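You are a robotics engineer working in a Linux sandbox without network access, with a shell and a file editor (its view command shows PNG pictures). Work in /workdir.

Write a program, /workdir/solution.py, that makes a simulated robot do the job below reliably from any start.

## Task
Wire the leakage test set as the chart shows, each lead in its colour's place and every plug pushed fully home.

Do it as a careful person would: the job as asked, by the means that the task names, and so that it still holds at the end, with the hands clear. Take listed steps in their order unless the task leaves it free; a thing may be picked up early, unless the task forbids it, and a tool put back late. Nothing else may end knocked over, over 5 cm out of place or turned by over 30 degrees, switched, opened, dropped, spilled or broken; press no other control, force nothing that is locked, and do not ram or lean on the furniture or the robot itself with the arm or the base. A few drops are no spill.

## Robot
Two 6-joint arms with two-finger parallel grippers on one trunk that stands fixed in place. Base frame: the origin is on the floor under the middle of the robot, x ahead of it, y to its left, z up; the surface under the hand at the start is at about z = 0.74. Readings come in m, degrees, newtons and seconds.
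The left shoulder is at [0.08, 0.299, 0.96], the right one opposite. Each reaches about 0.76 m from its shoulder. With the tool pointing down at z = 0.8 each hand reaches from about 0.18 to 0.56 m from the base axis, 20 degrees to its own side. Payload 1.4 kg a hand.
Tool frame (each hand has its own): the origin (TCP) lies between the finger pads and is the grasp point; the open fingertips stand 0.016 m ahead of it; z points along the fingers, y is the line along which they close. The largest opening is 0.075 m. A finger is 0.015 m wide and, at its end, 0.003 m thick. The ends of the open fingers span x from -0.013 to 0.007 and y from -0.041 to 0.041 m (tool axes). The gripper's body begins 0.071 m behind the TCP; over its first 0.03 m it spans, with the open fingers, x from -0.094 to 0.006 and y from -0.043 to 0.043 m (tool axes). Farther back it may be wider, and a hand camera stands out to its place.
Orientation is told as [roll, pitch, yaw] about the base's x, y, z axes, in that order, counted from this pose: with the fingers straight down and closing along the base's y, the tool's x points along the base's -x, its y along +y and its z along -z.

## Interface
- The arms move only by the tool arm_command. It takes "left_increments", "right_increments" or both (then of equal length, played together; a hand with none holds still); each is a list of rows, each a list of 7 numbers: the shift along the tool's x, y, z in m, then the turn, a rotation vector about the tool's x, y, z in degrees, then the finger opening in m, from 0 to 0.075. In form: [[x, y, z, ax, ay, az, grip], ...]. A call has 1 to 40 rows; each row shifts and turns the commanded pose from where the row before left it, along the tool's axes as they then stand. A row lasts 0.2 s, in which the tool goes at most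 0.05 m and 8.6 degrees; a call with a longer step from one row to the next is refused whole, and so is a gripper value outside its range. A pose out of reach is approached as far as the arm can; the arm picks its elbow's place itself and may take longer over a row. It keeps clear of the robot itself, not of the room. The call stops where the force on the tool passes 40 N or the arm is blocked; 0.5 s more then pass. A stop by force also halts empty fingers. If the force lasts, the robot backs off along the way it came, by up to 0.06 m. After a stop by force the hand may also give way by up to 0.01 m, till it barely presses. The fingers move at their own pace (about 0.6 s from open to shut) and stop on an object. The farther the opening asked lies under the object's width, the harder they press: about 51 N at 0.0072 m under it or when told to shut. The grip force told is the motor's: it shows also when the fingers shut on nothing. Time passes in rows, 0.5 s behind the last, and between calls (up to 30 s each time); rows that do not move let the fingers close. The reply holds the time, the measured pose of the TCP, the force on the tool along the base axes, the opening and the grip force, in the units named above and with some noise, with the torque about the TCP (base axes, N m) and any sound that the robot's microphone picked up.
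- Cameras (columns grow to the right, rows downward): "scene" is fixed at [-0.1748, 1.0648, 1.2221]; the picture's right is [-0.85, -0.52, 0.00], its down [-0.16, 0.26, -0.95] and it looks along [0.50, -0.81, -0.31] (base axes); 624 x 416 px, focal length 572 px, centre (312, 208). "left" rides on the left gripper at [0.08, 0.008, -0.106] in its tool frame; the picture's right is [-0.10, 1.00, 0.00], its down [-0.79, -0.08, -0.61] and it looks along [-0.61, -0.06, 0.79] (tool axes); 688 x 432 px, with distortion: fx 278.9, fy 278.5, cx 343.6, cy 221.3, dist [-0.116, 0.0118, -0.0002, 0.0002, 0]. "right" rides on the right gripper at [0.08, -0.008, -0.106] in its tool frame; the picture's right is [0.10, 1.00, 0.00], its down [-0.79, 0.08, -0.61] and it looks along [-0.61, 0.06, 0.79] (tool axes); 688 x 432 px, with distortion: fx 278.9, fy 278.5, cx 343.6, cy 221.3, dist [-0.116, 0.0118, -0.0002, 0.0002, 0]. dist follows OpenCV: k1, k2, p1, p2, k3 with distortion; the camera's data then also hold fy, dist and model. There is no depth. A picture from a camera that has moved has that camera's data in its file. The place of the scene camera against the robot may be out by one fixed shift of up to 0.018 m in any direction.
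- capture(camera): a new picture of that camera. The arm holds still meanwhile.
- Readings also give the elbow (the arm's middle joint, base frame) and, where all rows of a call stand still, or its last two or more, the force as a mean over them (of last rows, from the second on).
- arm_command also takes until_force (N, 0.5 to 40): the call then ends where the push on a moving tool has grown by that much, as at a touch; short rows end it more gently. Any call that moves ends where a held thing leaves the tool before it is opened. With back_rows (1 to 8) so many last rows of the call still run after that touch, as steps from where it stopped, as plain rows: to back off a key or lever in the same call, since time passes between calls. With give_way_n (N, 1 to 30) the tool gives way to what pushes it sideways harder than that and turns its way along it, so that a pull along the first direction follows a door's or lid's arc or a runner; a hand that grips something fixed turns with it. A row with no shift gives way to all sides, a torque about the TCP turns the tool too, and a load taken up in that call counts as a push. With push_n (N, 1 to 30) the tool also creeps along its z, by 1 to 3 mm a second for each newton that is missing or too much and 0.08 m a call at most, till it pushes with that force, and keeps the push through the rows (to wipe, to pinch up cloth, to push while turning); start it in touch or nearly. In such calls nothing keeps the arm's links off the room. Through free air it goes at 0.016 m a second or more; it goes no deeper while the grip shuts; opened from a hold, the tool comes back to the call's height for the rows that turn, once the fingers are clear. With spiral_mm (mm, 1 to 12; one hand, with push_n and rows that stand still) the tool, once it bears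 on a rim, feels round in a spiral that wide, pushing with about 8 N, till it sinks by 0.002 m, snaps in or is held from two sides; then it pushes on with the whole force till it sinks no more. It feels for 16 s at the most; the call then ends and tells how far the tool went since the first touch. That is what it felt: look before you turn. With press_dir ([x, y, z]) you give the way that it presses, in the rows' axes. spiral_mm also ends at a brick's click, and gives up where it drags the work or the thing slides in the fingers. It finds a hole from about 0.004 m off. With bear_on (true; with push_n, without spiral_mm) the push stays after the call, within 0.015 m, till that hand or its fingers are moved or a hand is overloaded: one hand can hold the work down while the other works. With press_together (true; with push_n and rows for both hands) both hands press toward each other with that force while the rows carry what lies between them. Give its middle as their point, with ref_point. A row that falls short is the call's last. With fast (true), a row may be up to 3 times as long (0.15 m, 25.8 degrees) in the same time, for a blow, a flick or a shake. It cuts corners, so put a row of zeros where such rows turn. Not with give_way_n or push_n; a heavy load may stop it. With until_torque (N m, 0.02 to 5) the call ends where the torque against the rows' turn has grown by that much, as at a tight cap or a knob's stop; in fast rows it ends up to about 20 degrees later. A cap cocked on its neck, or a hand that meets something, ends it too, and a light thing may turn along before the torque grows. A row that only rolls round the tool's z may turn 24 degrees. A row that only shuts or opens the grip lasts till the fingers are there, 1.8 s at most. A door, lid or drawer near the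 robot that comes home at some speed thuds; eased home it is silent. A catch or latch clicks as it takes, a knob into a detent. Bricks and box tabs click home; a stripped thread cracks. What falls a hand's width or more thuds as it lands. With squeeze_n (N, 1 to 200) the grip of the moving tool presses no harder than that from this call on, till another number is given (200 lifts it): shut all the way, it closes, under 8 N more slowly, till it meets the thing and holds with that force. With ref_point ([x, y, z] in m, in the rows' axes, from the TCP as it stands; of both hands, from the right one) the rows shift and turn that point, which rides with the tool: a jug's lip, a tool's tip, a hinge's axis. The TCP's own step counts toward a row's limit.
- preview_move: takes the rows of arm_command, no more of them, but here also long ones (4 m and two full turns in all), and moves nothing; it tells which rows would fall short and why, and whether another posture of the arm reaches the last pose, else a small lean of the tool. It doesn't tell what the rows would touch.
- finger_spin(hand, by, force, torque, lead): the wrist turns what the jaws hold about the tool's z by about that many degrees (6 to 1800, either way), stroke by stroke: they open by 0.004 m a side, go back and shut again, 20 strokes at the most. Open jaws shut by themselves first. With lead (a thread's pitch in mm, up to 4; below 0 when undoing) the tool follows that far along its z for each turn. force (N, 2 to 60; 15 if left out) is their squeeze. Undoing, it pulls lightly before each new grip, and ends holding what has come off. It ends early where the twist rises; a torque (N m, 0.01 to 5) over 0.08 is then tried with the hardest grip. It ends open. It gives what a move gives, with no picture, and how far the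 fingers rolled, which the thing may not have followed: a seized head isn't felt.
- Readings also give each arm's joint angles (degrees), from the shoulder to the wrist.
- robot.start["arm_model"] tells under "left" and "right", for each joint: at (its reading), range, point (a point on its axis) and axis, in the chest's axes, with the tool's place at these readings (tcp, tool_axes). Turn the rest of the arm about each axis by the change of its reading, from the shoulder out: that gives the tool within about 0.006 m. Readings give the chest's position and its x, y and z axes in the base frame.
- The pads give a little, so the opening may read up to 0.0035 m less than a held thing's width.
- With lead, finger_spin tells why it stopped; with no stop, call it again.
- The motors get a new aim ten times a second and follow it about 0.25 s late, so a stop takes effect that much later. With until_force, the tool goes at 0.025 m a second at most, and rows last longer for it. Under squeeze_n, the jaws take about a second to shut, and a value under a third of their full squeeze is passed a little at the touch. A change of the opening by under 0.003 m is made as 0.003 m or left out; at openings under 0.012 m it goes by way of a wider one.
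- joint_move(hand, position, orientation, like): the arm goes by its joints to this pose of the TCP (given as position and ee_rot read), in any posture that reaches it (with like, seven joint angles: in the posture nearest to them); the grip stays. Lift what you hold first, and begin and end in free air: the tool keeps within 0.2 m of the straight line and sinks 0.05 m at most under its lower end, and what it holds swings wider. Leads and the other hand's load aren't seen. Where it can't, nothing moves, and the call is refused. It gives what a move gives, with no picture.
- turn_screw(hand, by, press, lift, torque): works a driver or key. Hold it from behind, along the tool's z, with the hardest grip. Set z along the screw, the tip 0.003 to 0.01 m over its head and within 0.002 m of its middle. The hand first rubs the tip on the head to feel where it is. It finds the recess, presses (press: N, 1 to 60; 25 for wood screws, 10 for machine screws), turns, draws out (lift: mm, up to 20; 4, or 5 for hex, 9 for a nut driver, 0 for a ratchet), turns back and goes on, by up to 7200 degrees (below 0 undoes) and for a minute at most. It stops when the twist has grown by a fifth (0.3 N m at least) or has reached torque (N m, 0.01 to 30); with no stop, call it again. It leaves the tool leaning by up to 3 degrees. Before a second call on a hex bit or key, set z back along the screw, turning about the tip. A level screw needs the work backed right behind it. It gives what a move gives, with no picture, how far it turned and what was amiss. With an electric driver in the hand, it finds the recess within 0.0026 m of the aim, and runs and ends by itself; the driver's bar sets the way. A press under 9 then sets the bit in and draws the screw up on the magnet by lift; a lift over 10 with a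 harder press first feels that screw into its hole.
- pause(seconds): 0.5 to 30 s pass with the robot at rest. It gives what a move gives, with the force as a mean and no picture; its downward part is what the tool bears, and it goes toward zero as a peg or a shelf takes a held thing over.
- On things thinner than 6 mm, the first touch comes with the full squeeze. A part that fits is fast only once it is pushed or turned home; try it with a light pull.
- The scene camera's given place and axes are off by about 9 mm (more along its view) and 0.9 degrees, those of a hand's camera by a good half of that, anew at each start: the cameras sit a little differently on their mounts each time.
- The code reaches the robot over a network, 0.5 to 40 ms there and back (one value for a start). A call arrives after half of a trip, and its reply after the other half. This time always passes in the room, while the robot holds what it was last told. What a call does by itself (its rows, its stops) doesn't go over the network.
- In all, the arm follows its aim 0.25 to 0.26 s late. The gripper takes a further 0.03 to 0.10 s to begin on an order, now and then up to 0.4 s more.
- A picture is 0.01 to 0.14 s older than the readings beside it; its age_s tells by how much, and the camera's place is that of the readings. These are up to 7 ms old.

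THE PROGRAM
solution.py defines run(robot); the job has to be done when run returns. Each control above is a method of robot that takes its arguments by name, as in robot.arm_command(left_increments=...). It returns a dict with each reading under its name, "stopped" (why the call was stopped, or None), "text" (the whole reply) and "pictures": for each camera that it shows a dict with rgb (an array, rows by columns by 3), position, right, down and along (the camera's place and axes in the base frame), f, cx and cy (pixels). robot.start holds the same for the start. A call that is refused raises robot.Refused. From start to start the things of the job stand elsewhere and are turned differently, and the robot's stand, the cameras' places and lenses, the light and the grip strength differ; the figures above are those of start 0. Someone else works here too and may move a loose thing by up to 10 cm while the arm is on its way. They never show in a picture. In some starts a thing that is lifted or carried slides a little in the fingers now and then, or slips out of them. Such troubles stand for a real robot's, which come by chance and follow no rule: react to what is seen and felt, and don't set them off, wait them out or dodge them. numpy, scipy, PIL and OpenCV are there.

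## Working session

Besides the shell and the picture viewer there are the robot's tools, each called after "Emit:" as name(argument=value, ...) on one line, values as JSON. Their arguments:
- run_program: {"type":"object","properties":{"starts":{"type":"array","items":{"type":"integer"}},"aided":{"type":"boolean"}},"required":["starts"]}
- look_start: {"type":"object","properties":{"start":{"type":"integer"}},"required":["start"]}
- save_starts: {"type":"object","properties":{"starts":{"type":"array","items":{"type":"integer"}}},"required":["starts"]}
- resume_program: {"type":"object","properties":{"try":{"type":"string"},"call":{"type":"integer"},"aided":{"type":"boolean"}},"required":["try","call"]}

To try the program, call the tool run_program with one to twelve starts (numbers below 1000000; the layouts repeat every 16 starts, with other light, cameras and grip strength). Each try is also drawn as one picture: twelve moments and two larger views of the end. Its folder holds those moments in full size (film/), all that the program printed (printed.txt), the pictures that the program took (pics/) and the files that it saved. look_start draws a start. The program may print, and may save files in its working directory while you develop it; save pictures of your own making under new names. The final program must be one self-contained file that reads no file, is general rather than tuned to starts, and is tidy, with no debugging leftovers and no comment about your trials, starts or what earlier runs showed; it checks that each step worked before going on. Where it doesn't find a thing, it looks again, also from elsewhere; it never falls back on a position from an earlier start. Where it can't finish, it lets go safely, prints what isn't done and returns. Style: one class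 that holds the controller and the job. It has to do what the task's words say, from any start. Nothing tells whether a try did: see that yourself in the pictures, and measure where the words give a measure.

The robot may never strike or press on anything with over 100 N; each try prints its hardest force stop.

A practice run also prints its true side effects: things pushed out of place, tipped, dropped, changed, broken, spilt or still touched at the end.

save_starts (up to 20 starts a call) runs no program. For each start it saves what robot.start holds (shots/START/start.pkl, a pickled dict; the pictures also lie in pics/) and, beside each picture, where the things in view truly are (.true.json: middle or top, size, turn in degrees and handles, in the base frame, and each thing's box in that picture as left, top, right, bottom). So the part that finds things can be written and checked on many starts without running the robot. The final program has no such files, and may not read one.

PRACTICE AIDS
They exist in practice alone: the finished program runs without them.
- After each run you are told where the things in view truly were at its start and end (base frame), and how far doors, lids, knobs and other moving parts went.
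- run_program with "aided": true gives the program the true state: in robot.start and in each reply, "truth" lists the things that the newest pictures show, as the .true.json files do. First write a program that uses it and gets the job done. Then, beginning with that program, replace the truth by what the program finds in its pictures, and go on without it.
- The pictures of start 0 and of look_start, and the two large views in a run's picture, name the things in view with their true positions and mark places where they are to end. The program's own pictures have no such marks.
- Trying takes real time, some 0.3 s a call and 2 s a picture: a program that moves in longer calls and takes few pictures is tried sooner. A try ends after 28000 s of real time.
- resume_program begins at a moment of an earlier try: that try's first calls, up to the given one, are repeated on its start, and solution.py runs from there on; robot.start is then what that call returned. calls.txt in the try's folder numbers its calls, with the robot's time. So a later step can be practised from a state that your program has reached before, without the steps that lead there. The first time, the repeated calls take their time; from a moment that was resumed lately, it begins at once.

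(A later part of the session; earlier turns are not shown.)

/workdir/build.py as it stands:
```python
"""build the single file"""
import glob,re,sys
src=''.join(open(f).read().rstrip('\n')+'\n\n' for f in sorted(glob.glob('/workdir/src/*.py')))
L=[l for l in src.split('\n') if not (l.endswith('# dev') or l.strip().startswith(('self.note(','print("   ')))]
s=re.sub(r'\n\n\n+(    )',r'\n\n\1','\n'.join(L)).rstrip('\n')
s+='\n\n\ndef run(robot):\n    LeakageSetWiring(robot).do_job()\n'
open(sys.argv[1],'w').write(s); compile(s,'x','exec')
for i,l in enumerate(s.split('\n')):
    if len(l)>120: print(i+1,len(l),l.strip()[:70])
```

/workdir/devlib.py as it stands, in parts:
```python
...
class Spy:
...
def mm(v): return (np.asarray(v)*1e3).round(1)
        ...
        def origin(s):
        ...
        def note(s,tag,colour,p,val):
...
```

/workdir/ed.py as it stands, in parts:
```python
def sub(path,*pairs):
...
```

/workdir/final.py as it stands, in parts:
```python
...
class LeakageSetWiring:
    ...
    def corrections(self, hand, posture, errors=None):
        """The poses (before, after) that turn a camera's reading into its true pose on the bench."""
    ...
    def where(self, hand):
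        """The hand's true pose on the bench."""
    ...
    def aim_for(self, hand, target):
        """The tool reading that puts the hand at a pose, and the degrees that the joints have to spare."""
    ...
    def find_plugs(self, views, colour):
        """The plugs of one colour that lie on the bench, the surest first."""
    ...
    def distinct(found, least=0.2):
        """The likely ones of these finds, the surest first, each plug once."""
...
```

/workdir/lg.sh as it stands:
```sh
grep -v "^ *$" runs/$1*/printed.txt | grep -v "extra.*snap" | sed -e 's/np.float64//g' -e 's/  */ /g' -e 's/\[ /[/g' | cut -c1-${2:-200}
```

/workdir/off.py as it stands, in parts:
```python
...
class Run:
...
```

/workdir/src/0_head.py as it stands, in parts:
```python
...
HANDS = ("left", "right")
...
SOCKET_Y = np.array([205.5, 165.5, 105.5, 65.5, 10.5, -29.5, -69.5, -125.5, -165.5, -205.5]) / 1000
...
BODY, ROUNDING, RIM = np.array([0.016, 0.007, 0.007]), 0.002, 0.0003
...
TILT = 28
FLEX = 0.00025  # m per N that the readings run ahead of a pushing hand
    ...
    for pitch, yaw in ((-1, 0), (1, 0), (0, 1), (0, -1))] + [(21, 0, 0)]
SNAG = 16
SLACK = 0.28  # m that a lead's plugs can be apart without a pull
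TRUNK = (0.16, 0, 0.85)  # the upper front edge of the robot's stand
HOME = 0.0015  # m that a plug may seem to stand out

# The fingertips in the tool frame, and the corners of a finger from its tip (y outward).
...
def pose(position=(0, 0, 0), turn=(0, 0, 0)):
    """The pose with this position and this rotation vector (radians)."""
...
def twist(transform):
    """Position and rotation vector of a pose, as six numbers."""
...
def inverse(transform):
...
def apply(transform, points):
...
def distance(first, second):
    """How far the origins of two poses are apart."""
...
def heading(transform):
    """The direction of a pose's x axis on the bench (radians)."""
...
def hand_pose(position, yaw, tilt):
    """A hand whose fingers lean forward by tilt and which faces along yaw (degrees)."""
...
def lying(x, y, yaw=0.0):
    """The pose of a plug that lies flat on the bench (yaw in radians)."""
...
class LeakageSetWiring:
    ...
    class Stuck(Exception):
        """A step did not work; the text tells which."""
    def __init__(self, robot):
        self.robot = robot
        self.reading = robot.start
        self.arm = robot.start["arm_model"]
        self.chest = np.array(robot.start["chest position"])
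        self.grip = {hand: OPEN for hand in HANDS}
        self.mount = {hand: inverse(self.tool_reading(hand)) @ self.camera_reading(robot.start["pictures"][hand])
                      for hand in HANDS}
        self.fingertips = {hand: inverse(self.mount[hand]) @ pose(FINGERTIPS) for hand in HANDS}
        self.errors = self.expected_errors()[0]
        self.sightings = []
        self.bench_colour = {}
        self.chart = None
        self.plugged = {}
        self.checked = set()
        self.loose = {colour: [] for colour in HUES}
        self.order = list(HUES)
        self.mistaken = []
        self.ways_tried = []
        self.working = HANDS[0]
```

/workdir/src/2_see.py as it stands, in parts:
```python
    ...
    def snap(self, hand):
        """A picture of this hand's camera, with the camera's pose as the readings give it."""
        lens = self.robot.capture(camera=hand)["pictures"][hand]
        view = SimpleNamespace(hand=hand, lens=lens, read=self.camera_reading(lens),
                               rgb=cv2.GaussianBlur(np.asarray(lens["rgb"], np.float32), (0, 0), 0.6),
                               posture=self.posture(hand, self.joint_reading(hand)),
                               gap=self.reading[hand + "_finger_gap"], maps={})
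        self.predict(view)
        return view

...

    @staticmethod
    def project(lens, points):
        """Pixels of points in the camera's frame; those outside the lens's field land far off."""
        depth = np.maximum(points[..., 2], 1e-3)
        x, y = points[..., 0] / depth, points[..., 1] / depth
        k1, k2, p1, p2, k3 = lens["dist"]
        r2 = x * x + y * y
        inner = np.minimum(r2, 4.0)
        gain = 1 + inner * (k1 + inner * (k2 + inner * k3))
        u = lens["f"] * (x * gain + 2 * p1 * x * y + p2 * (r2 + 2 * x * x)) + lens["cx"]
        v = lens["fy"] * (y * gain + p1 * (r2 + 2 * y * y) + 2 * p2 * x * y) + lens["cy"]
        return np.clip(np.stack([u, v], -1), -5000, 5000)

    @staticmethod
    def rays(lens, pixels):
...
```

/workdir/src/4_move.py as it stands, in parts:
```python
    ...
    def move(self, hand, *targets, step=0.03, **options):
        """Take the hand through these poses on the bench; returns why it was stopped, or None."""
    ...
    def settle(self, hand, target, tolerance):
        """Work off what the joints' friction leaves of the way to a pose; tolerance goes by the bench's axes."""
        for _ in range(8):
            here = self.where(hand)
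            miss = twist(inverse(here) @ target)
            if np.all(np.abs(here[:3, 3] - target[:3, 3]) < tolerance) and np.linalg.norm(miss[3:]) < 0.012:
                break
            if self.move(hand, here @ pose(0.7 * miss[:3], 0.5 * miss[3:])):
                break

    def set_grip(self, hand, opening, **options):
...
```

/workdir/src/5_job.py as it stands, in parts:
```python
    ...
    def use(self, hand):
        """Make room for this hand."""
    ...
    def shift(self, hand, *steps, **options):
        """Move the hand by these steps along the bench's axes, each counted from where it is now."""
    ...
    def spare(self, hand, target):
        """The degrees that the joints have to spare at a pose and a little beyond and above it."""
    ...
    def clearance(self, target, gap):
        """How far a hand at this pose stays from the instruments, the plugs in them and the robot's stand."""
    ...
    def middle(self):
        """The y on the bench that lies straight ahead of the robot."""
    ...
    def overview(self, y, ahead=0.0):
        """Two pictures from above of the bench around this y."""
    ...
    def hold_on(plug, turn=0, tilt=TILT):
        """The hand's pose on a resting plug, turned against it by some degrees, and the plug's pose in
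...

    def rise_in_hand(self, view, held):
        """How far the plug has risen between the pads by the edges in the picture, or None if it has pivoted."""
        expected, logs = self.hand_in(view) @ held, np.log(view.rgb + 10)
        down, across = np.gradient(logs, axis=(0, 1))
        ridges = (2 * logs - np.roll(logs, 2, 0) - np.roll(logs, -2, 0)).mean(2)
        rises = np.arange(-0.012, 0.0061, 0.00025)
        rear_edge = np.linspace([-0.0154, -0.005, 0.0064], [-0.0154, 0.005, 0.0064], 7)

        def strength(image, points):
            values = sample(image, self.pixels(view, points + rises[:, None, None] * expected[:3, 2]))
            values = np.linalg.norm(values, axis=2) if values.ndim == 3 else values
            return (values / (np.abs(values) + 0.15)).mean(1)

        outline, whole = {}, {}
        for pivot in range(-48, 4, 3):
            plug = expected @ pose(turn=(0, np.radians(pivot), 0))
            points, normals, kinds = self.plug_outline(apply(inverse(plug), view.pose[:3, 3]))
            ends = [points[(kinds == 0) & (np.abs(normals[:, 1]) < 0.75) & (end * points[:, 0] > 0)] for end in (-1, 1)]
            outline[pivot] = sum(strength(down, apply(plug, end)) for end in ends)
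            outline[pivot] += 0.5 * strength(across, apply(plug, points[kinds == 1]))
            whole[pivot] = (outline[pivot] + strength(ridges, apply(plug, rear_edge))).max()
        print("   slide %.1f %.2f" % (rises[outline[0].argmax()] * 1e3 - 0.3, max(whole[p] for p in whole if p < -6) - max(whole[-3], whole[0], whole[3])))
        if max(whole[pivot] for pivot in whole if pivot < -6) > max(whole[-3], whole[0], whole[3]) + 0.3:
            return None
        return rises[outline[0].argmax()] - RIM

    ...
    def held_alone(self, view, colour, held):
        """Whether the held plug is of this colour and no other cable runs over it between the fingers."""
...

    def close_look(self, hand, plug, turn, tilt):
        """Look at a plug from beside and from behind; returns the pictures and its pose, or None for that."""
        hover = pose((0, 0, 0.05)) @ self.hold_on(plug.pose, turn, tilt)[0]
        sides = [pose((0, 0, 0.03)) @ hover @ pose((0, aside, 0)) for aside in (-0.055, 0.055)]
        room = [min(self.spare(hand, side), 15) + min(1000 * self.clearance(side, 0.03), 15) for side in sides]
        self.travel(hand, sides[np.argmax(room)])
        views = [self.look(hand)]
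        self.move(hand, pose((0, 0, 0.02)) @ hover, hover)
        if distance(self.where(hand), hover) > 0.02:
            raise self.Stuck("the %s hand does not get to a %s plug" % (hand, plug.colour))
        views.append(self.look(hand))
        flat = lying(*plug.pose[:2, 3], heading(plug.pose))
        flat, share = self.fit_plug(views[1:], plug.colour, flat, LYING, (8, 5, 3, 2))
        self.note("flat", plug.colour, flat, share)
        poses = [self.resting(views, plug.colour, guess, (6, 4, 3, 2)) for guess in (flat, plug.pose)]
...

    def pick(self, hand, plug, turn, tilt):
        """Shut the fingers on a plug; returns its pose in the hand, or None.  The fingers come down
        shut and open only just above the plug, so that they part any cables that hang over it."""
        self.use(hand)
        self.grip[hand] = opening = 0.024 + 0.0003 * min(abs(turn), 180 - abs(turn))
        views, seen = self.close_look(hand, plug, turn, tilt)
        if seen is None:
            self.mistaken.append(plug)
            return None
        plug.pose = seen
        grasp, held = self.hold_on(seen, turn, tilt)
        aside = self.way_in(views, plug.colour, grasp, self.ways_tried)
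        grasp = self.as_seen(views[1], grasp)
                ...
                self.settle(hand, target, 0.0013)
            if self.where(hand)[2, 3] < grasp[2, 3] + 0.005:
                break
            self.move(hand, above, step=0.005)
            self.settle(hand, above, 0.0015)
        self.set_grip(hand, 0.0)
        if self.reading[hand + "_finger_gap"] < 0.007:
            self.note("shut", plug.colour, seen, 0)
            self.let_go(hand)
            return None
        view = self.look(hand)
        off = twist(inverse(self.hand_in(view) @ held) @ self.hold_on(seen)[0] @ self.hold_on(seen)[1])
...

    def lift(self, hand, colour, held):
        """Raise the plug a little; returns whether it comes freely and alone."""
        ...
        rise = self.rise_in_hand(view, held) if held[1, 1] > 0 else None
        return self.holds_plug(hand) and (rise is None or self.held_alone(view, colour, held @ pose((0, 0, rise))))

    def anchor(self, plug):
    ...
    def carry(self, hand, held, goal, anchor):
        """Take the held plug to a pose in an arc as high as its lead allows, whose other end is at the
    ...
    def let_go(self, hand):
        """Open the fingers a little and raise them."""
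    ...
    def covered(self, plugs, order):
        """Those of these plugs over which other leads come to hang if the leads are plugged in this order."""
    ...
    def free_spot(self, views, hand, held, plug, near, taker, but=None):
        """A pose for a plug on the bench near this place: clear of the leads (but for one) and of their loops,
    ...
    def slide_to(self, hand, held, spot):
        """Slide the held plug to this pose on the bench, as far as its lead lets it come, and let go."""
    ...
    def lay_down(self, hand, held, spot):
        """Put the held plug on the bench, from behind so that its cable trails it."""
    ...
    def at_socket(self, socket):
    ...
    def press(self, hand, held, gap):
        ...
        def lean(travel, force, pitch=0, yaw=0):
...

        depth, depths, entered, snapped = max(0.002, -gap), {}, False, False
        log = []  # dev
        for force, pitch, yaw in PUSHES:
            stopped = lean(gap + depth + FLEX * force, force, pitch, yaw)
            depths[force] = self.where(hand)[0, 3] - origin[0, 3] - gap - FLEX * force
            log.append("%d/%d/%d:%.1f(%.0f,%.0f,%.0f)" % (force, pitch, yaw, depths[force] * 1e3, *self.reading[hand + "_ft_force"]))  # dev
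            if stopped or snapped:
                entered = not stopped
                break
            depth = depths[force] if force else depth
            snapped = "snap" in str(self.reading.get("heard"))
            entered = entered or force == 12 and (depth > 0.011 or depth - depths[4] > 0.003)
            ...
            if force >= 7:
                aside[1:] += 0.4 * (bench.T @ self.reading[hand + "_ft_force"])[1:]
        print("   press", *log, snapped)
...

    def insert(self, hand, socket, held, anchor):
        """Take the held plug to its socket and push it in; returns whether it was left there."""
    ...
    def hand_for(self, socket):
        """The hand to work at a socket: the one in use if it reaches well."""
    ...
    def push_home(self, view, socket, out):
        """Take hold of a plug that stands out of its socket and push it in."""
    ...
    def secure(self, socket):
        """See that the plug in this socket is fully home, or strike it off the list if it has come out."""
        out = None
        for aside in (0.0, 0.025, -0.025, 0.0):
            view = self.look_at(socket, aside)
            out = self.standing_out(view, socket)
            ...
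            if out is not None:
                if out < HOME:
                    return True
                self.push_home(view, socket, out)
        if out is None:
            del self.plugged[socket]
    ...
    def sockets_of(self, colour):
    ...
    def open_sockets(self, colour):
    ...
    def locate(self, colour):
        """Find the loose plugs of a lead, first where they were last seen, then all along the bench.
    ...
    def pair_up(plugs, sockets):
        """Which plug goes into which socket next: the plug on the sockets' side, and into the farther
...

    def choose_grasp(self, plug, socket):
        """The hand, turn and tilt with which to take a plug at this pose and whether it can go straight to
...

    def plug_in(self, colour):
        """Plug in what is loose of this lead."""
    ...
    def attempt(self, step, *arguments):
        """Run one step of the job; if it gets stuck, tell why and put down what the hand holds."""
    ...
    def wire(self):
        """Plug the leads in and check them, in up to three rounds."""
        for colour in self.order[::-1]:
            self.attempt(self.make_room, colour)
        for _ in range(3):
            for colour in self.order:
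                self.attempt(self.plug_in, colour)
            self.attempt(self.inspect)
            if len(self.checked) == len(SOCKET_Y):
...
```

View /workdir/v/m.png

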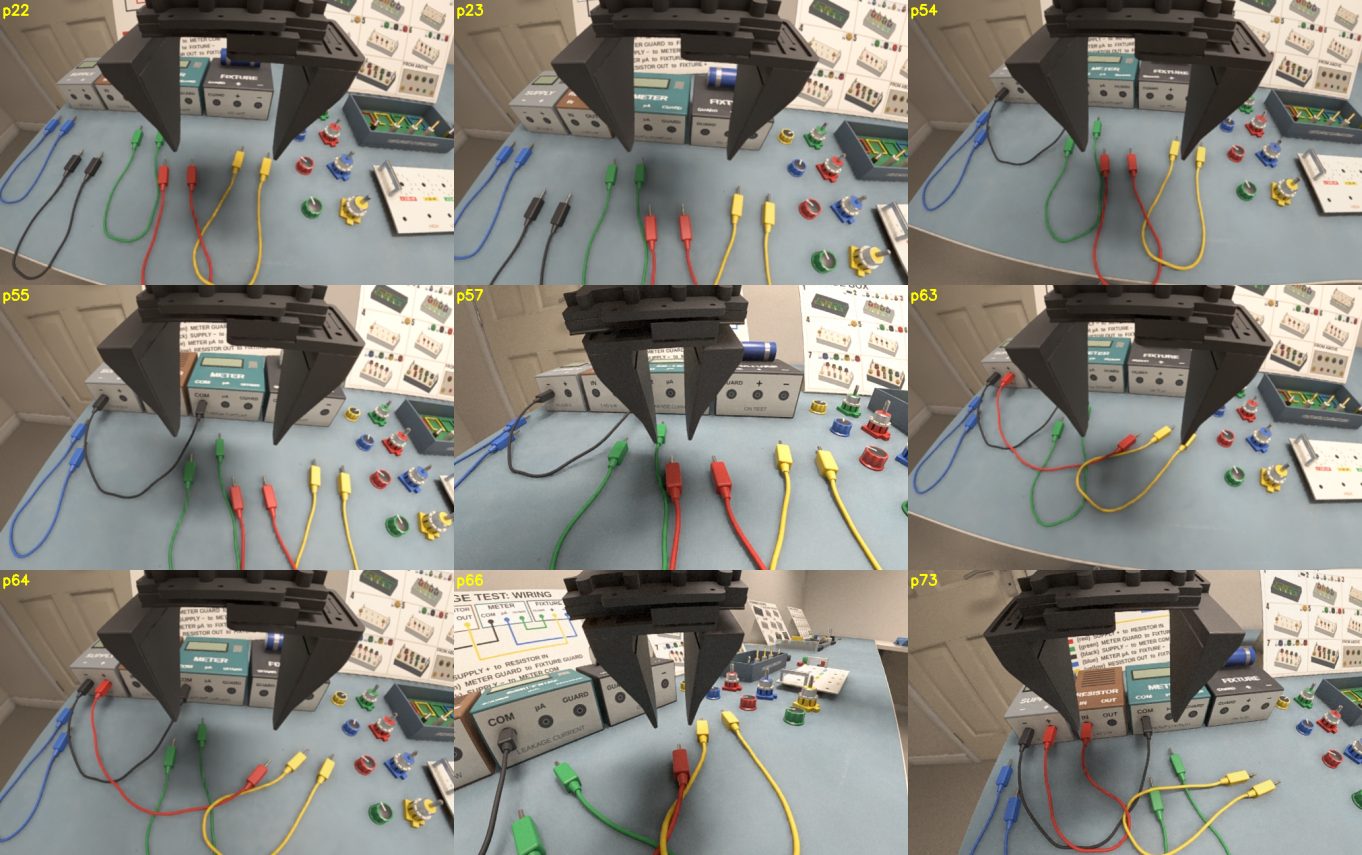

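```bash
cd /workdir; bash lg.sh 020_start19 330 | sed -n '/^blue 5/,/^blue 9 right -15/p' | grep -v "way\| in " | cut -c1-190 | awk '/short/{c++; if(c>4) next} /slide/{printf "%s ",$0; next} {print}' | head -60; python3 pv.py 020_start19 3 0.66 116 117 119 120 142 143
```

```text
blue 5 right 0 28 True
 flat blue n442 p116 [-177.9 186.5 7.3] h21 p0.6 q0.961 gap23.8 err [2. 1.5 0.4] -1 tilt 90
 hover blue n442 p116 [-177.9 186.5 7.3] h21 p0.6 q0.446 gap23.8 err [2. 1.5 0.4] -1 tilt 90
 shut blue n454 p117 [-175.8 180.7 7.5] h21 p0.6 q0.007 gap13.1 err [1.2 1.7 -1.4] -0 tilt 91
 lifted blue n456 p118 [-188.4 179.6 39.2] h21 p-0.2 q0.000 gap13.1 err [1.5 1.6 -1.9] -0 tilt 91
 slide 2.2 -0.84  hidden 0.00 0.04 0.89
 slide 2.2 -0.45  near blue n458 p119 [-52.3 -29.3 42.2] h-0 p-0.5 q0.000 gap13.0 err [2.2 -0.3 -1.8] -0 tilt 90
 slide 1.7 -0.41  near blue n461 p120 [-37.2 -28.9 39. ] h0 p0.1 q0.000 gap13.0 err [2.3 0.1 -3. ] -1 tilt 91
 slide 0.5 -0.30  near blue n463 p121 [-36.5 -29.2 39.2] h0 p0.0 q0.000 gap13.0 err [2. -0.2 -3.8] -1 tilt 91
 press 0/0/0:1.7(-2,-1,0) 4/0/0:2.5(-4,-0,1) 7/0/0:2.8(-11,-2,-0) 10/0/0:3.0(-11,1,3) 12/0/0:3.4(-15,-2,0) False
 slide 2.2 -0.43  near blue n471 p122 [-53.2 -32.9 38.1] h0 p-0.5 q0.000 gap13.0 err [2.3 0.2 -1. ] -1 tilt 90
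 slide 2.2 -0.38  near blue n477 p123 [-38.3 -27.2 40.4] h0 p0.1 q0.000 gap13.0 err [2.2 -0.2 -1.6] -1 tilt 91
 slide 1.5 -0.42  near blue n479 p124 [-36.1 -29.2 38.9] h0 p-0.2 q0.000 gap13.0 err [2.4 -0.2 -3.1] -1 tilt 90
 slide 1.7 -0.44  near blue n483 p125 [-36.8 -29.7 39. ] h0 p-0.1 q0.000 gap13.0 err [2.7 0.4 -3. ] -1 tilt 91
 slide 3.0 -0.17  near blue n488 p126 [-36.2 -30.3 43.3] h-0 p0.1 q0.000 gap13.0 err [2.3 -0.4 -0.7] -0 tilt 91
 slide 2.2 -0.56  near blue n491 p127 [-36.5 -29.9 39.1] h0 p0.1 q0.000 gap13.0 err [2. 0.1 -1.9] 0 tilt 91
 press 0/0/0:1.8(-2,-1,0) 4/0/0:3.4(-2,1,1) 7/0/0:3.9(-11,-1,3) 10/0/0:4.7(-14,-1,1) 12/0/0:4.6(-15,-1,2) False
 slide 3.2 -0.55  near blue n499 p128 [-56.8 -31.8 36.6] h0 p-0.2 q0.000 gap13.0 err [-0.3 0.2 -0.4] -1 tilt 91
 slide 4.0 -0.03  near blue n503 p129 [-37.3 -27.3 43.2] h0 p0.3 q0.000 gap13.0 err [0.2 -0.2 0.3] 0 tilt 91
 slide 1.7 -0.34  near blue n505 p130 [-36.5 -29.1 39. ] h0 p-0.1 q0.000 gap13.0 err [-0. -0. -3.] -1 tilt 91
 slide 3.7 -0.23  near blue n513 p131 [-35.8 -30.4 44.7] h-0 p0.1 q0.000 gap13.0 err [0.7 -0.4 -0.3] -0 tilt 91
 slide 1.2 -0.29  near blue n516 p132 [-36.4 -30.6 39.2] h-0 p-0.0 q0.000 gap13.0 err [0.1 0.3 -2.8] -0 tilt 91
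 slide 3.7 -0.12  near blue n520 p133 [-37.1 -29.5 44.7] h-0 p-0.1 q0.000 gap13.0 err [0.4 -0.5 -0.3] -0 tilt 91
 press 0/0/0:1.4(-2,-1,0) 4/0/0:1.8(-5,0,1) 7/0/0:1.9(-10,-2,0) 10/0/0:2.2(-12,0,1) 12/0/0:2.5(-13,-1,1) False
 slide 3.5 -0.37  near blue n528 p134 [-53.5 -29.8 43. ] h0 p-0.4 q0.000 gap13.0 err [0. 0.2 -0.1] -1 tilt 90
 slide 3.5 -0.44  near blue n533 p135 [-37.6 -27.7 38.6] h0 p0.2 q0.000 gap13.0 err [-0.1 0.3 -0.4] 0 tilt 91
 slide 3.7 -0.42  near blue n535 p136 [-37.2 -28.4 37.9] h0 p-0.2 q0.000 gap13.0 err [0.3 -0.4 -0.1] 0 tilt 91
 slide 3.5 -0.42  near blue n539 p137 [-37.3 -30.1 36.9] h-0 p0.0 q0.000 gap13.0 err [0.2 -0.1 -0.1] -0 tilt 91
 slide 3.7 -0.57  near blue n542 p138 [-36.9 -29.9 38.3] h-0 p0.0 q0.000 gap13.0 err [0.6 0.1 0.3] -0 tilt 91
 press 0/0/0:2.0(-2,-2,-1) 4/0/0:4.4(-5,-2,-2) 7/0/0:7.4(-7,-0,-2) 10/0/0:12.2(-7,1,-1) 12/0/0:13.6(-14,-1,0) 14/0/0:14.7(-17,0,2) 16/0/0:18.5(-16,-1,0) 18/0/0:19.0(-22,-2,2) True
 out 5 [[0.9351, 0.0002], [0.9221, 0.0003], [0.5974, 0.0016], [0.4935, 0.007]]
 found blue n560 p141 [-114.5 206.1 7. ] h67 p-0.5 q0.886 gap75.0 err [2.9 -0.1 -2.1] 2 tilt 79
blue 9 right 0 28 True
 [short] 562 (row 22: the arm can't take that pose from this posture; short by 0.029 m and 4.0 degrees)
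 [short] 563 (row 1: the arm can't take that pose from this posture; short by 0.015 m and 1.0 degrees)
 flat blue n566 p143 [-116.6 210.7 7.1] h66 p-0.0 q0.527 gap23.8 err [0.8 4.5 -1.9] 1 tilt 79
 hover blue n566 p143 [-118.2 206.7 12.3] h63 p-10.3 q1.000 gap23.8 err [-0.4 0.2 1.8] -2 tilt 79
 [short] 568 far as the arm can: row 1 (row 1: the arm is stretched; short by 0.003 m and 3.0 degrees)
 [short] 569 far as the arm can: row 1 (row 1: the arm is stretched; short by 0.006 m and 3.0 degrees)
 shut blue n587 p143 [-118.2 206.7 12.3] h63 p-10.3 q0.000 gap0.0 err [-0.4 0.2 1.8] -2 tilt 79
 found blue n596 p145 [-114.1 207.1 7. ] h70 p-0.5 q0.810 gap75.0 err [2.7 1.1 -2.1] 5 tilt 79
blue 9 right -15 28 True
```

View /workdir/v/m.png

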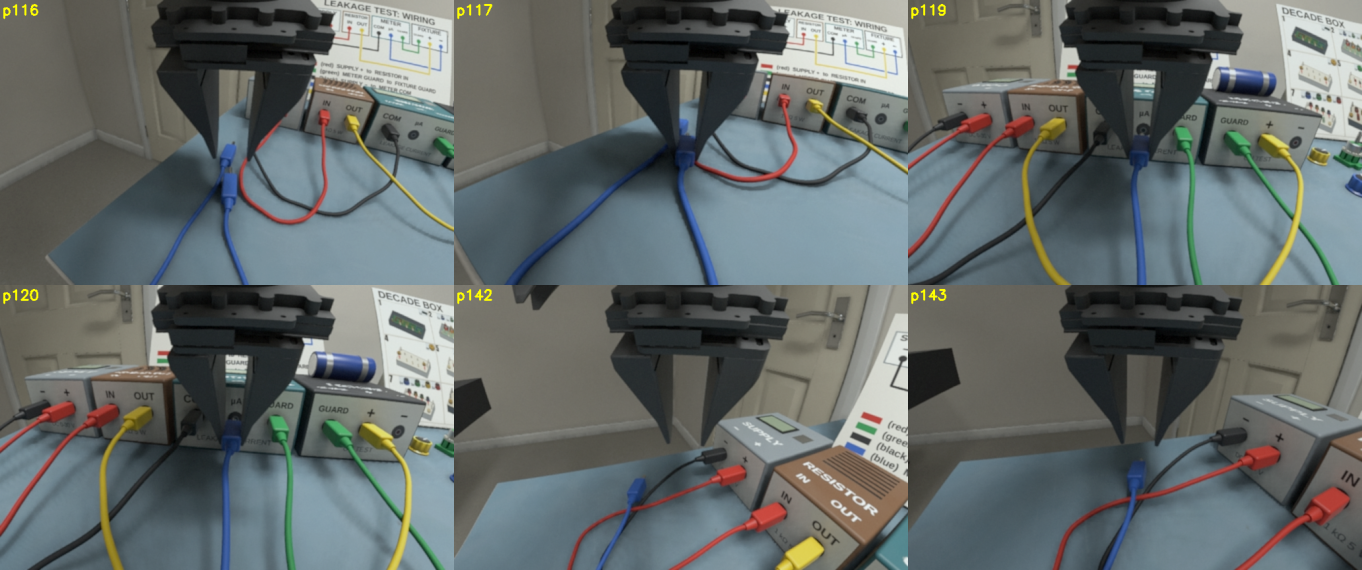

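```bash
cd /workdir; export OMP_NUM_THREADS=1; cat > t22.py <<'E'
from off import *
def ik(self,hand,target):
    posture = self.posture(hand, np.array([0.0, 25.0, 100.0, 40.0, 90.0, 0.0]))
    for _ in range(25):
        before, after = self.corrections(hand, posture)
        aim = inverse(before) @ target @ inverse(self.mount[hand] @ after @ self.fingertips[hand])
        miss = np.r_[aim[:3, 3] - posture.tool[:3, 3], twist(aim @ inverse(posture.tool))[3:]]
        if np.abs(miss).max() < 2e-4: return posture.joints
        jacobian = np.c_[np.cross(posture.axes, posture.tool[:3, 3] - posture.points), posture.axes].T
        step = np.degrees(np.linalg.solve(jacobian.T @ jacobian + 1e-5 * np.eye(6), jacobian.T @ miss))
        posture = self.posture(hand, posture.joints + step * min(1, 25 / np.abs(step).max()))
    return np.zeros(6)
if __name__=='__main__':
  r=Run('020_start19'); w=r.w
  for k in (115,116,117,118,142,143,146,147):
    V=r.V[k]; h=V['pose']@V['tips']; print(k,V['hand'],mm(h[:3,3]),ik(w,V['hand'],h).round(0))
  p=pose((-.1182,.2067,.0123),(0,0,np.radians(63)))@pose(turn=(0,np.radians(10.3),0))
  g=w.hold_on(p)[0]; print(ik(w,'right',g).round(),w.spare('right',g)); g=w.hold_on(lying(-.1145,.2061,np.radians(67)))[0];print(ik(w,'right',g).round(),w.spare('right',g))
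E
python3 t22.py; grep -h "short" runs/020*/printed.txt | grep -v "joint 4" | sed 's/.*(row [0-9]*: //; s/;.*//' | sort | uniq -c;  bash lg.sh 020_start32 200 | sed -n '/^green 6/,/^yellow 3/p' | grep -v "slide\|near\|press" | head -12; awk '$1>=272 && $1<=293' runs/020_start32/trace.txt | grep -v look\  | cut -c1-110;  python3 pv.py 020_start32 3 0.66 78 79 80 82 83 84
```

```text
115 right [-175.6  128.    88.9] [ 56.  49.  64.  46. 105.  29.]
116 right [-194.4  180.6   56. ] [ 61.  63.  46.  52. 107.  34.]
117 right [-186.6  176.6    6.9] [ 62.  60.  65.  30. 112.  32.]
118 right [-199.3  175.5   38.8] [ 63.  55.  67.  34. 111.  33.]
142 right [-83.  148.1 105.3] [ 47.  71.  21.  60.  84. -20.]
143 right [-122.9  193.4   53.1] [ 53.  71.  33.  47.  85. -18.]
146 right [-78.5 156.8  89.8] [ 48.  72.  21.  56.  89. -11.]
147 right [-122.3  196.2   56.8] [54. 70. 34. 45. 91. -7.]
[0. 0. 0. 0. 0. 0.] -90.0
[ 53.  73.  41.  36.  86. -18.] 9.693311321891983
      1 joint 3 at its end (1 is at the shoulder)
     11 the arm can't take that pose from this posture
     35 the arm is stretched
green 6 left 0 28 True
 flat green n272 p80 [-124.2 33.2 7.2] h-1 p0.3 q0.351 gap23.8 err [4.3 -0.9 -1.8] -3 tilt 90
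 hover green n272 p80 [-129.1 34.3 10.7] h2 p-0.6 q0.750 gap23.8 err [-0.6 0.5 1.6] -0 tilt 90
 way [0.07 0.05 0.18 0.04 0.25 0.07 0.05 0.23 0.07 0.4 0.16 0.14 0.12 0.07 0.09]
 [stop] 277 stopped in row 5 (left hand): the force on the tool changed by as much as was asked
 [stop] 281 stopped in row 5 (left hand): the force on the tool changed by as much as was asked
 [stop] 289 stopped in row 1 (left hand): the force on the tool passed its limit at 47 N 
 shut green n289 p80 [-129.1 34.3 10.7] h2 p-0.6 q0.000 gap3.8 err [-6.6 -1.5 3.6] -39 tilt 90
 found green n295 p82 [-117.8 30.9 7. ] h43 p-0.1 q1.000 gap74.5 err [1.4 0.7 -0. ] 0 tilt 90
green 6 left 0 28 True
 flat green n299 p84 [-119. 30.8 7.4] h43 p0.9 q0.805 gap24.1 err [0.2 0.6 0.5] -0 tilt 90
 hover green n299 p84 [-119. 30.8 7.4] h43 p0.9 q0.862 gap24.1 err [0.2 0.6 0.5] -0 tilt 90
273 431.4 l set_grip<pick<advance<plug_in 2 [-142.4   33.7   59.4] [0 0 0] g0.0 
274 433.6 l follow<move<pick<advance 8 [-141.3   18.4   29.6] [-2  0  2] g0.0 
275 435.1 l follow<move<pick<advance 5 [-142.6   34.2   28.3] [ 0 -1 -2] g0.0 
276 436.2 l set_grip<pick<advance<plug_in 2 [-142.5   34.    28.5] [1 0 0] g24.1 
277 437.9 l follow<move<pick<advance 5 [-142.    34.5   14.2] [-2  1  5] g24.1 stopped in r
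278 439.2 l follow<move<pick<advance 4 [-143.8   34.3   26.6] [ 1 -1 -2] g24.1 
279 440.2 l follow<move<settle<pick 2 [-143.    34.4   28.5] [ 0  0 -1] g24.1 
280 441.3 l set_grip<pick<advance<plug_in 2 [-143.    34.4   28.3] [-1  0  0] g19.1 
281 443.0 l follow<move<pick<advance 5 [-143.    34.8   14.7] [-3  0  3] g19.1 stopped in r
282 444.3 l follow<move<pick<advance 4 [-142.7   34.6   26.7] [ 0  0 -1] g19.1 
283 445.2 l follow<move<settle<pick 2 [-143.4   33.8   28.4] [1 0 0] g19.1 
284 446.4 l set_grip<pick<advance<plug_in 2 [-143.4   33.9   28.2] [1 0 0] g24.1 
285 447.9 l follow<move<pick<advance 5 [-143.1   38.2   13.9] [-3  0 12] g23.8 
286 448.8 l follow<move<settle<pick 2 [-142.3   38.1   12.4] [-8  1 22] g23.8 
287 449.7 l follow<move<settle<pick 2 [-142.2   37.7   11.2] [-9  3 30] g23.8 
288 450.6 l follow<move<settle<pick 2 [-141.9   37.7    9.8] [-10   3  30] g23.8 
289 451.5 l set_grip<pick<advance<plug_in 2 [-141.5   30.3   14.1] [-4  1 12] g3.8 stopped in r
290 452.6 l set_grip<let_go<pick<advance 2 [-141.7   36.9   13.9] [-4  4 16] g23.8 
291 454.6 l follow<move<shift<let_go 7 [-149.3   33.2   69. ] [ 0 -1 -1] g24.1 
292 456.5 l follow<move<travel<overview 7 [-208.2    0.2  151. ] [-1  0  0] g74.5 
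```

View /workdir/v/m.png

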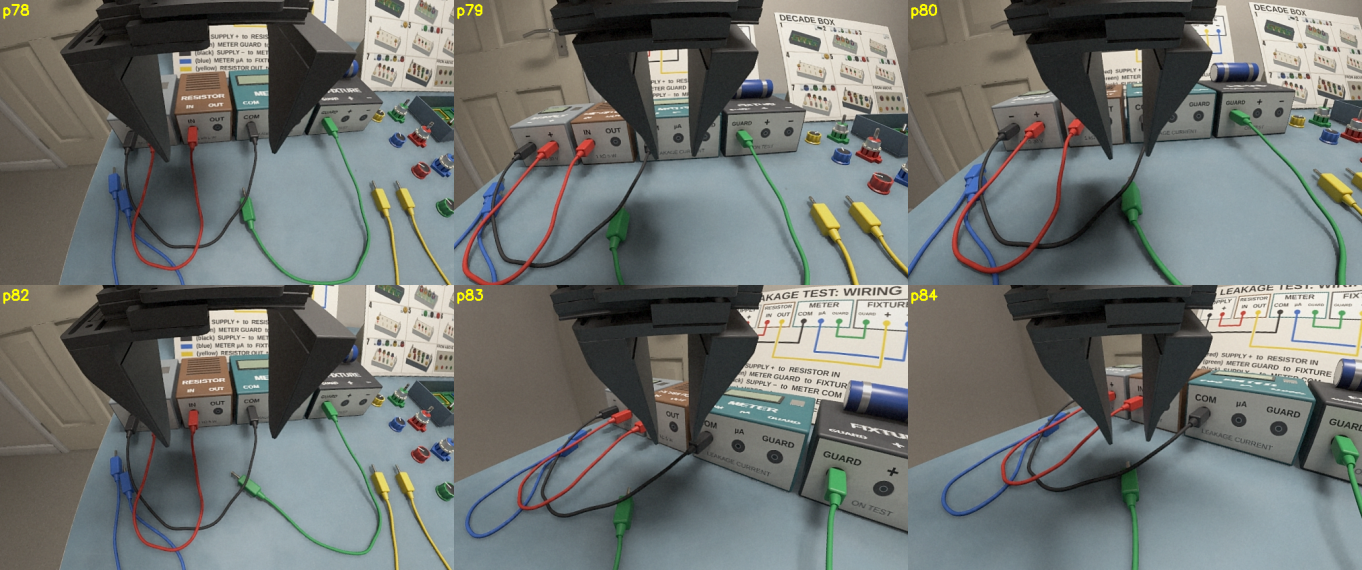

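```bash
cd /workdir; for p in 015 017 018; do python3 sm.py $p | grep -v "^real\|^faulty\|^\[" | awk '/^==/{h=$0; next} /HID|STOP|GAP/{ if(h){print h; h=""}; print; f=1; next} f{print "   -> "$0; f=0}' | cut -c1-210; done
```

```text
== 017_start0
blue 9 r t0/28 n575 p153 h22 q0.47 tilt84 SL-1.2/1.5 HID0.00/0.09/0.36 laid[-80. -220. 7.]
blue 9 r t0/28 n597 p159 h-3 q0.79 tilt86 SL-0.9/1.5 HID0.00/0.11/0.24 laid[-90. -180. 7.] SHORT615 SHORT616
blue 9 r t0/28 n621 p165 h-0 q0.84 tilt85 SL-0.2/1.5 HID0.00/0.00/0.27 laid[-90. -210. 7.] OUT4:0.68/-0.6
blue 9 r t0/28 n654 p175 h-2 q0.81 tilt86 SL-0.7/1.5 HID0.00/0.11/0.17 STOP675(ool passed its limit at 40 N) laid[-190. -210. 7.]
blue 9 r t0/28 n684 p181 h-33 q0.50 SL-3.2/1.5 HID0.00/0.04/0.11 laid[-150. -180. 7.]
blue 9 r t0/28 n709 p187 h-1 q0.50 SL-0.9/1.5 HID0.00/0.11/0.27 laid[-150. -210. 7.]
blue 9 r t0/28 n731 p193 h-5 q0.49 SL0.1/1.5 HID0.00/0.05/0.19 laid[-130. -180. 7.]
blue 9 r t0/28 n753 p199 h-1 q0.60 SL-1.2/3.0 HID0.00/0.00/0.22 laid[-130. -210. 7.]
blue 9 r t0/28 n775 p205 h-1 q0.51 SL-0.9/1.5 HID0.00/0.11/0.24 laid[-110. -180. 7.]
blue 9 r t0/28 n798 p211 h0 q0.71 SL0.3/1.5 HID0.00/0.00/0.22 laid[-110. -210. 7.] OUT4:0.57/0.6
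   -> Traceback (most recent call last):
== 017_start18
blue None l t0/28 VIA n56 p25 h31 q1.00 HID0.00/0.00/0.35 laid[-150. 240. 7.]
   -> green None l t0/28 VIA n76 p31 h-17 q1.00 SL0.3/3.0 laid[-160. -40. 7.]
black 4 l t0/28 n201 p69 h18 q0.61 tilt71 GAP18 laid[-70. 160. 7.]
   -> black 4 l t0/28 n224 p76 h26 q0.32 tilt68 SL3.6/9.0 laid[-70. 190. 7.]
green 7 l t0/28 n431 p128 h-46 q0.88 HID0.06/0.03/0.15 laid[-140. -80. 7.]
green 7 l t0/28 n451 p134 h-31 q1.00 HID0.03/0.00/0.05 laid[-130. -120. 7.]
green 7 l t0/28 n474 p140 h-34 q1.00 SL1.8/4.5 HID0.02/0.10/0.04 laid[-120. -80. 7.]
green 7 l t0/28 n496 p146 h-17 q0.97 SL1.1/4.5 HID0.01/0.03/0.11 laid[-120. -110. 7.]
green 7 l t0/28 n519 p152 h-24 q1.00 SL1.1/3.0 HID0.02/0.02/0.18 laid[-110. -70. 7.]
green 7 l t0/28 n540 p158 h-10 q0.96 SL0.6/1.5 HID0.02/0.00/0.40 laid[-110. -100. 7.]
green 7 l t0/28 n562 p164 h-14 q1.00 SL0.8/3.0 HID0.02/0.08/0.21 laid[-100. -130. 7.]
   -> yellow 3 l t0/28 n587 p170 h22 q1.00 |1 1 -0 F18/10 d19.3
== 018_start16
blue 9 l t0/28 n457 p130 h44 q0.39 ERR[-5.0, -2.8, 8.3] tilt71 STOP468(ool passed its limit at 40 N) SHORT468 SHORT469 SHORT470 SHORT471 laid[-210. 240. 7.]
   -> blue 9 l t0/28 n481 p136 h35 q0.53 |-1 1 1 F12/5 d1.4 NOSNAP |-1 1 0 F12/5 d1.5 NOSNAP |-1 1 1 F19/14 d29.4 OUT9:0.13/-0.6 OUT9:0.34/2.6 SHORT583 SHORT584 OUT9:0.00/12.0 OUT9:0.16/-6.4
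== 018_start31
black 4 r t0/28 n120 p40 h65 q0.67 ERR[0.1, 49.9, 2.5] GAP0 FALSE:black p42 q0.51
black 4 l t0/28 VIA n148 p46 h-2 q0.59 ERR[0.8, 50.4, 0.2] STOP153(nged by as much as was asked) laid[-100. 30. 7.] SHORT168 SHORT169 SHORT171 SHORT172 SHORT173 FALSE:black p50 q0.84 FALSE:black p50 q0.74
   -> black 4 r t0/28 n179 p52 h-39 q0.82 ERR[0.3, 50.5, 0.2] |1 51 -0 F16/7 d18.9
== 018_start4
blue 5 l t0/28 SHORT434 SHORT435 n438 p119 h-128 q0.68 ERR[0.7, -3.2, 4.3] tilt103 HID0.00/0.26/1.00 SL-2.4/-0.44 SL-2.7/-0.49 |0 1 -1 F18/8 d19.4
   -> blue 9 l t0/28 VIA n478 p130 h65 q0.84 tilt75 SL-2.4/-0.67 SHORT491 laid[-130. -180. 7.]Traceback (most recent call last):
  File "/workdir/sm.py", line 14, in <module>
    elif w[0]=='slide': out+=' SL%s/%s'%(w[1],w[2]) if abs(float(w[1]))>2 or float(w[2])>.15 else ''
                                                           ~~~~~^^^^^^
ValueError: could not convert string to float: '[0.'
```

```bash
cd /workdir; export OMP_NUM_THREADS=1; cp -r src src_020; cat > e1.py <<'E'
from ed import sub
sub('src/0_head.py',
('''        self.ways_tried = []
''','''        self.ways_tried = []
        self.setbacks = 0
'''),
('''HOME = 0.0015  # m that a plug may seem to stand out
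''','''HOME = 0.0008  # m that a plug may seem to stand out; twice that once it has been pushed again
'''),
('''SNAG = 16
''','''SNAG = 16
HARDEST_PUSH = 25  # N, as read
'''))
sub('src/4_move.py',
('''            if self.move(hand, here @ pose(0.7 * miss[:3], 0.5 * miss[3:])):
                break
''','''            if self.force(hand) > SNAG or self.move(hand, here @ pose(0.7 * miss[:3], 0.5 * miss[3:])):
                break
'''))
sub('src/1_arm.py',
('''    @staticmethod
    def camera_reading''','''    def force(self, hand):
        return np.linalg.norm(self.reading[hand + "_ft_force"])

    def gap(self, hand):
        return self.reading[hand + "_finger_gap"]

    @staticmethod
    def camera_reading'''))
sub('src/2_see.py',('''gap=self.reading[hand + "_finger_gap"], maps''','''gap=self.gap(hand), maps'''))
sub('src/5_job.py',
(('''    @staticmethod
    def hold_on(''','''    def rise_in_hand'''),'''    @staticmethod
    def hold_on(plug, turn=0, tilt=TILT, back=0.0):
        """The hand's pose on a resting plug, turned against it by some degrees or set back onto its cable,
        and the plug's pose in that hand once the fingers have squared it up."""
        pads = pose(apply(plug, [-0.007, 0, 0]), (0, 0, heading(plug) + np.radians(turn)))
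        pads = pads @ pose(turn=(0, -np.arcsin(plug[2, 0]) * np.cos(np.radians(turn)), 0))
        grasp = pose(-back * plug[:3, 0] - [0, 0, min(back / 10, 0.0035)]) @ pads
        grasp = grasp @ hand_pose((-0.006, 0, -0.0025), 0, tilt)
        return grasp, inverse(grasp) @ pads @ pose(turn=(0, 0, np.pi * (abs(turn) > 90))) @ pose((0.007, 0, 0))

    def holds_plug(self, hand):
        return abs(self.gap(hand) - 2 * BODY[1] + 0.0008) < 0.002

'''),
('''    def close_look(self, hand, plug, turn, tilt):''','''    def close_look(self, hand, plug, style):'''),
('''self.hold_on(plug.pose, turn, tilt)[0]
        sides''','''self.hold_on(plug.pose, **style)[0]
        sides'''),
('''    def pick(self, hand, plug, turn, tilt):
        """Shut the fingers on a plug; returns its pose in the hand, or None.  The fingers come down
        shut and open only just above the plug, so that they part any cables that hang over it."""
        self.use(hand)
        self.grip[hand] = opening = 0.024 + 0.0003 * min(abs(turn), 180 - abs(turn))
        views, seen = self.close_look(hand, plug, turn, tilt)
''','''    def pick(self, hand, plug, style):
        """Shut the fingers on a plug or its cable; returns the plug's pose in the hand, or None.  The fingers
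        come down shut and open only just above the plug, so that they part any cables that hang over it."""
        self.use(hand)
        self.grip[hand] = opening = 0.024 + 0.0003 * min(abs(style["turn"]), 180 - abs(style["turn"]))
        views, seen = self.close_look(hand, plug, style)
'''),
('''        grasp, held = self.hold_on(seen, turn, tilt)
''','''        grasp, held = self.hold_on(seen, **style)
'''),
('''            if self.where(hand)[2, 3] < grasp[2, 3] + 0.005:
                break
            self.move(hand, above, step=0.005)
            self.settle(hand, above, 0.0015)
        self.set_grip(hand, 0.0)
        if self.reading[hand + "_finger_gap"] < 0.007:
            self.note("shut", plug.colour, seen, 0)
            self.let_go(hand)
            return None
''','''            if self.where(hand)[2, 3] < grasp[2, 3] + 0.004:
                self.set_grip(hand, 0.0)
                break
            self.move(hand, above, step=0.005)
            self.settle(hand, above, 0.0015)
        if self.grip[hand] > 0 or self.gap(hand) < (0.001 if style["back"] else 0.007):
            self.note("shut", plug.colour, seen, 0)
            self.setbacks += 1
            self.let_go(hand)
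            return None
        if style["back"]:
            return held
'''),
('''        depth, depths, entered, snapped = max(0.002, -gap), {}, False, False
''','''        depth, depths, most, entered, snapped = max(0.002, -gap), {}, HARDEST_PUSH, False, False
'''),
('''            stopped = lean(gap + depth + FLEX * force, force, pitch, yaw)
            depths[force] = self.where(hand)[0, 3] - origin[0, 3] - gap - FLEX * force
''','''            push = min(force, most)
            stopped = lean(gap + depth + FLEX * push, push, pitch, yaw)
            depths[force] = self.where(hand)[0, 3] - origin[0, 3] - gap - FLEX * push
'''),
('''            if stopped or snapped:
                entered = not stopped
                break
            depth = depths[force] if force else depth
''','''            if snapped or stopped and not entered:
                break
            felt = bench.T @ self.reading[hand + "_ft_force"]
            if stopped:
                most = push - 3
            elif not (pitch or yaw):
                most = min(most, max(push, push + HARDEST_PUSH + felt[0]))
            depth = depths[force] if force else depth
'''),
('''(bench.T @ self.reading[hand + "_ft_force"])[1:]''','''felt[1:]'''),
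('''        out = None
        for aside in (0.0, 0.025, -0.025, 0.0):
''','''        out, allowed = None, HOME
        for aside in (0.0, 0.025, -0.025, 0.0):
'''),
('''                if out < HOME:
                    return True
                self.push_home(view, socket, out)
''','''                if out < allowed:
                    return True
                self.push_home(view, socket, out)
                allowed = 2 * HOME
'''),
(('''    def choose_grasp''','''    def plug_in'''),'''    def choose_grasp(self, plug, socket=None):
        """The hand and the style in which to take a plug, and whether it can go straight to this socket.
        A plug that the fingers cannot get at, or that has given trouble, is taken by its cable."""
        backs = (0.0, 0.02, 0.035, 0.05) if self.setbacks < 2 else (0.02, 0.035, 0.05, 0.0)
        self.setbacks = self.setbacks if self.setbacks < 2 else 0
        spare_there = {hand: 0 if socket is None else self.spare(hand, self.at_socket(socket)) for hand in HANDS}
        for back in backs:
            options = []
            for hand, turn, tilt in itertools.product(HANDS, (0, 15, -15, 30, -30, 180), (TILT, 14, 0)):
                grasp, tipped = (self.hold_on(plug.pose, turn, tilt + more, back)[0] for more in (0, 10))
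                spare = min(self.spare(hand, grasp), self.aim_for(hand, tipped)[1])
                if spare > 4 and self.clearance(grasp, 0.026) > 0.001:
                    direct = turn != 180 and tilt == TILT and not back and spare_there[hand] > 8
                    spare = min(spare, spare_there[hand] if direct else 30, 30)
                    worth = 100 * direct - min(abs(turn), 40) + 0.2 * tilt + 0.5 * spare + 3 * (hand == self.working)
                    options.append((worth, hand, dict(turn=turn, tilt=tilt, back=back), direct))
            if options:
                return max(options, key=lambda option: option[0])[1:]
        raise self.Stuck("a %s plug lies out of reach" % plug.colour)

    def advance(self, colour):
        """Take one of a lead's loose plugs into its socket, or at least to a better place."""
        plugs, views = self.locate(colour)
        plug, socket = self.pair_up(plugs, self.open_sockets(colour))
        hand, style, direct = self.choose_grasp(plug, socket)
        print(colour, socket, hand, style["turn"], "%d%s" % (style["tilt"], "/CABLE" * (style["back"] > 0)), direct)  # dev
        self.use(hand)
        if not direct:
            views = views + self.overview(self.middle(), -0.05)
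        held = self.pick(hand, plug, style)
        if held is None:
            return
        taker, anchor = self.hand_for(socket), self.anchor(plug)
        if style["back"]:
            near = apply(plug.pose, [-0.06, 0, 0])[:2]
            self.shift(hand, (min(0, -0.02 * plug.pose[0, 0]), -0.02 * plug.pose[1, 0], 0.003), until_force=SNAG)
            plug.pose = self.free_spot(views, hand, held, plug, near, taker, colour)
            self.slide_to(hand, held, plug.pose)
        elif not self.lift(hand, colour, held):
            self.setbacks += 2
            self.shift(hand, (0, 0, (plug.pose @ inverse(held) - self.where(hand))[2, 3] + 0.003), until_force=SNAG)
            self.let_go(hand)
        elif direct and self.insert(hand, socket, held, anchor):
            self.plugged[socket], self.loose[colour] = colour, [twin for twin in plugs if twin is not plug]
            self.let_go(hand)
            self.secure(socket)
        elif self.gap(hand) > 0.007:
            plug.pose = self.free_spot(views, hand, held, plug, (-0.12, SOCKET_Y[socket]), taker)
            if not direct:
                self.carry(hand, held, pose((0, 0, 0.03)) @ plug.pose, anchor)
            self.lay_down(hand, held, plug.pose)
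        else:
            self.let_go(hand)
        if socket not in self.plugged:  # dev
            self.note("laid", colour, plug.pose, 0)

    def clear_away(self, colour, order):
        """Slide this lead's plugs out of the space over which the leads before it in this order will hang."""
        for _ in range(3):
            plugs, views = self.locate(colour)
            for plug in self.covered(plugs, order):
                hand, style, _ = self.choose_grasp(plug)
                held = self.hold_on(plug.pose, **style)[1]
                spot = self.free_spot(views, hand, held, plug, plug.pose[:2, 3], hand, colour)
                if distance(spot, plug.pose) > 0.02:
                    break
            else:
                return
            print(colour, None, hand, style["turn"], "%d%s" % (style["tilt"], "/CABLE" * (style["back"] > 0)), False)  # dev
            held = self.pick(hand, plug, style)
            if held is not None:
                plug.pose, self.ways_tried, self.setbacks = spot, [], 0
                self.slide_to(hand, held, spot)
                self.note("laid", colour, plug.pose, 0)
            if not self.covered(plugs, order):
                return

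    def make_room(self, colour):
        """Clear the plugs of later leads out of the space over which this lead will hang."""
        order = self.order[self.order.index(colour):]
        views = self.overview(SOCKET_Y[self.sockets_of(colour)].mean())
        for other in order[:0:-1]:
            plugs = self.distinct(self.find_plugs(views, other), 0.42)[:2]
            if self.covered(plugs, [colour, other]):
                self.loose[other] = plugs
                self.clear_away(other, order)

'''),
('''        return self.holds_plug(hand) and (rise is None or self.held_alone(view, colour, held @ pose((0, 0, rise))))
''','''        if not self.holds_plug(hand) or rise is not None and not self.held_alone(view, colour, held @ pose((0, 0, rise))):
            return False
        self.ways_tried, self.setbacks = [], 0
        return True
'''),
('''        """Plug the leads in and check them, in up to three rounds."""
        for colour in self.order[::-1]:
            self.attempt(self.make_room, colour)
        for _ in range(3):
            for colour in self.order:
                self.attempt(self.plug_in, colour)
''','''        """Plug the leads in and check them, in up to four rounds."""
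        for turn in range(4):
            for colour in self.order:
                if turn == 0 and colour != self.order[-1]:
                    self.attempt(self.make_room, colour)
                self.attempt(self.plug_in, colour)
'''))
E
cat ed.py; python3 e1.py; python3 build.py final.py; python3 chk.py final.py; grep -n "finger_gap" src/*; grep -n -A3 "def rise_in_hand\|def plug_in" src/5_job.py
```

```text
def sub(path,*pairs):
    s=open(path).read()
    for a,b in pairs:
        if isinstance(a,tuple):
            i=s.index(a[0]); j=s.index(a[1],i) if a[1] else len(s); s=s[:i]+b+s[j:]
        else:
            assert a in s,a; s=s.replace(a,b)
    open(path,'w').write(s)
1074 122 if not self.holds_plug(hand) or rise is not None and not self.held_alo
missing attrs [] unused methods ['do_job']
unused globals ['run']
long lines 0 total 1514
src/1_arm.py:16:        return self.reading[hand + "_finger_gap"]
89:    def rise_in_hand(self, view, held):
90-        """How far the plug has risen between the pads by the edges in the picture, or None if it has pivoted."""
91-        expected, logs = self.hand_in(view) @ held, np.log(view.rgb + 10)
92-        down, across = np.gradient(logs, axis=(0, 1))
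--
605:    def plug_in(self, colour):
606-        """Plug in what is loose of this lead."""
607-        for _ in range(7):
608-            if self.open_sockets(colour):
```

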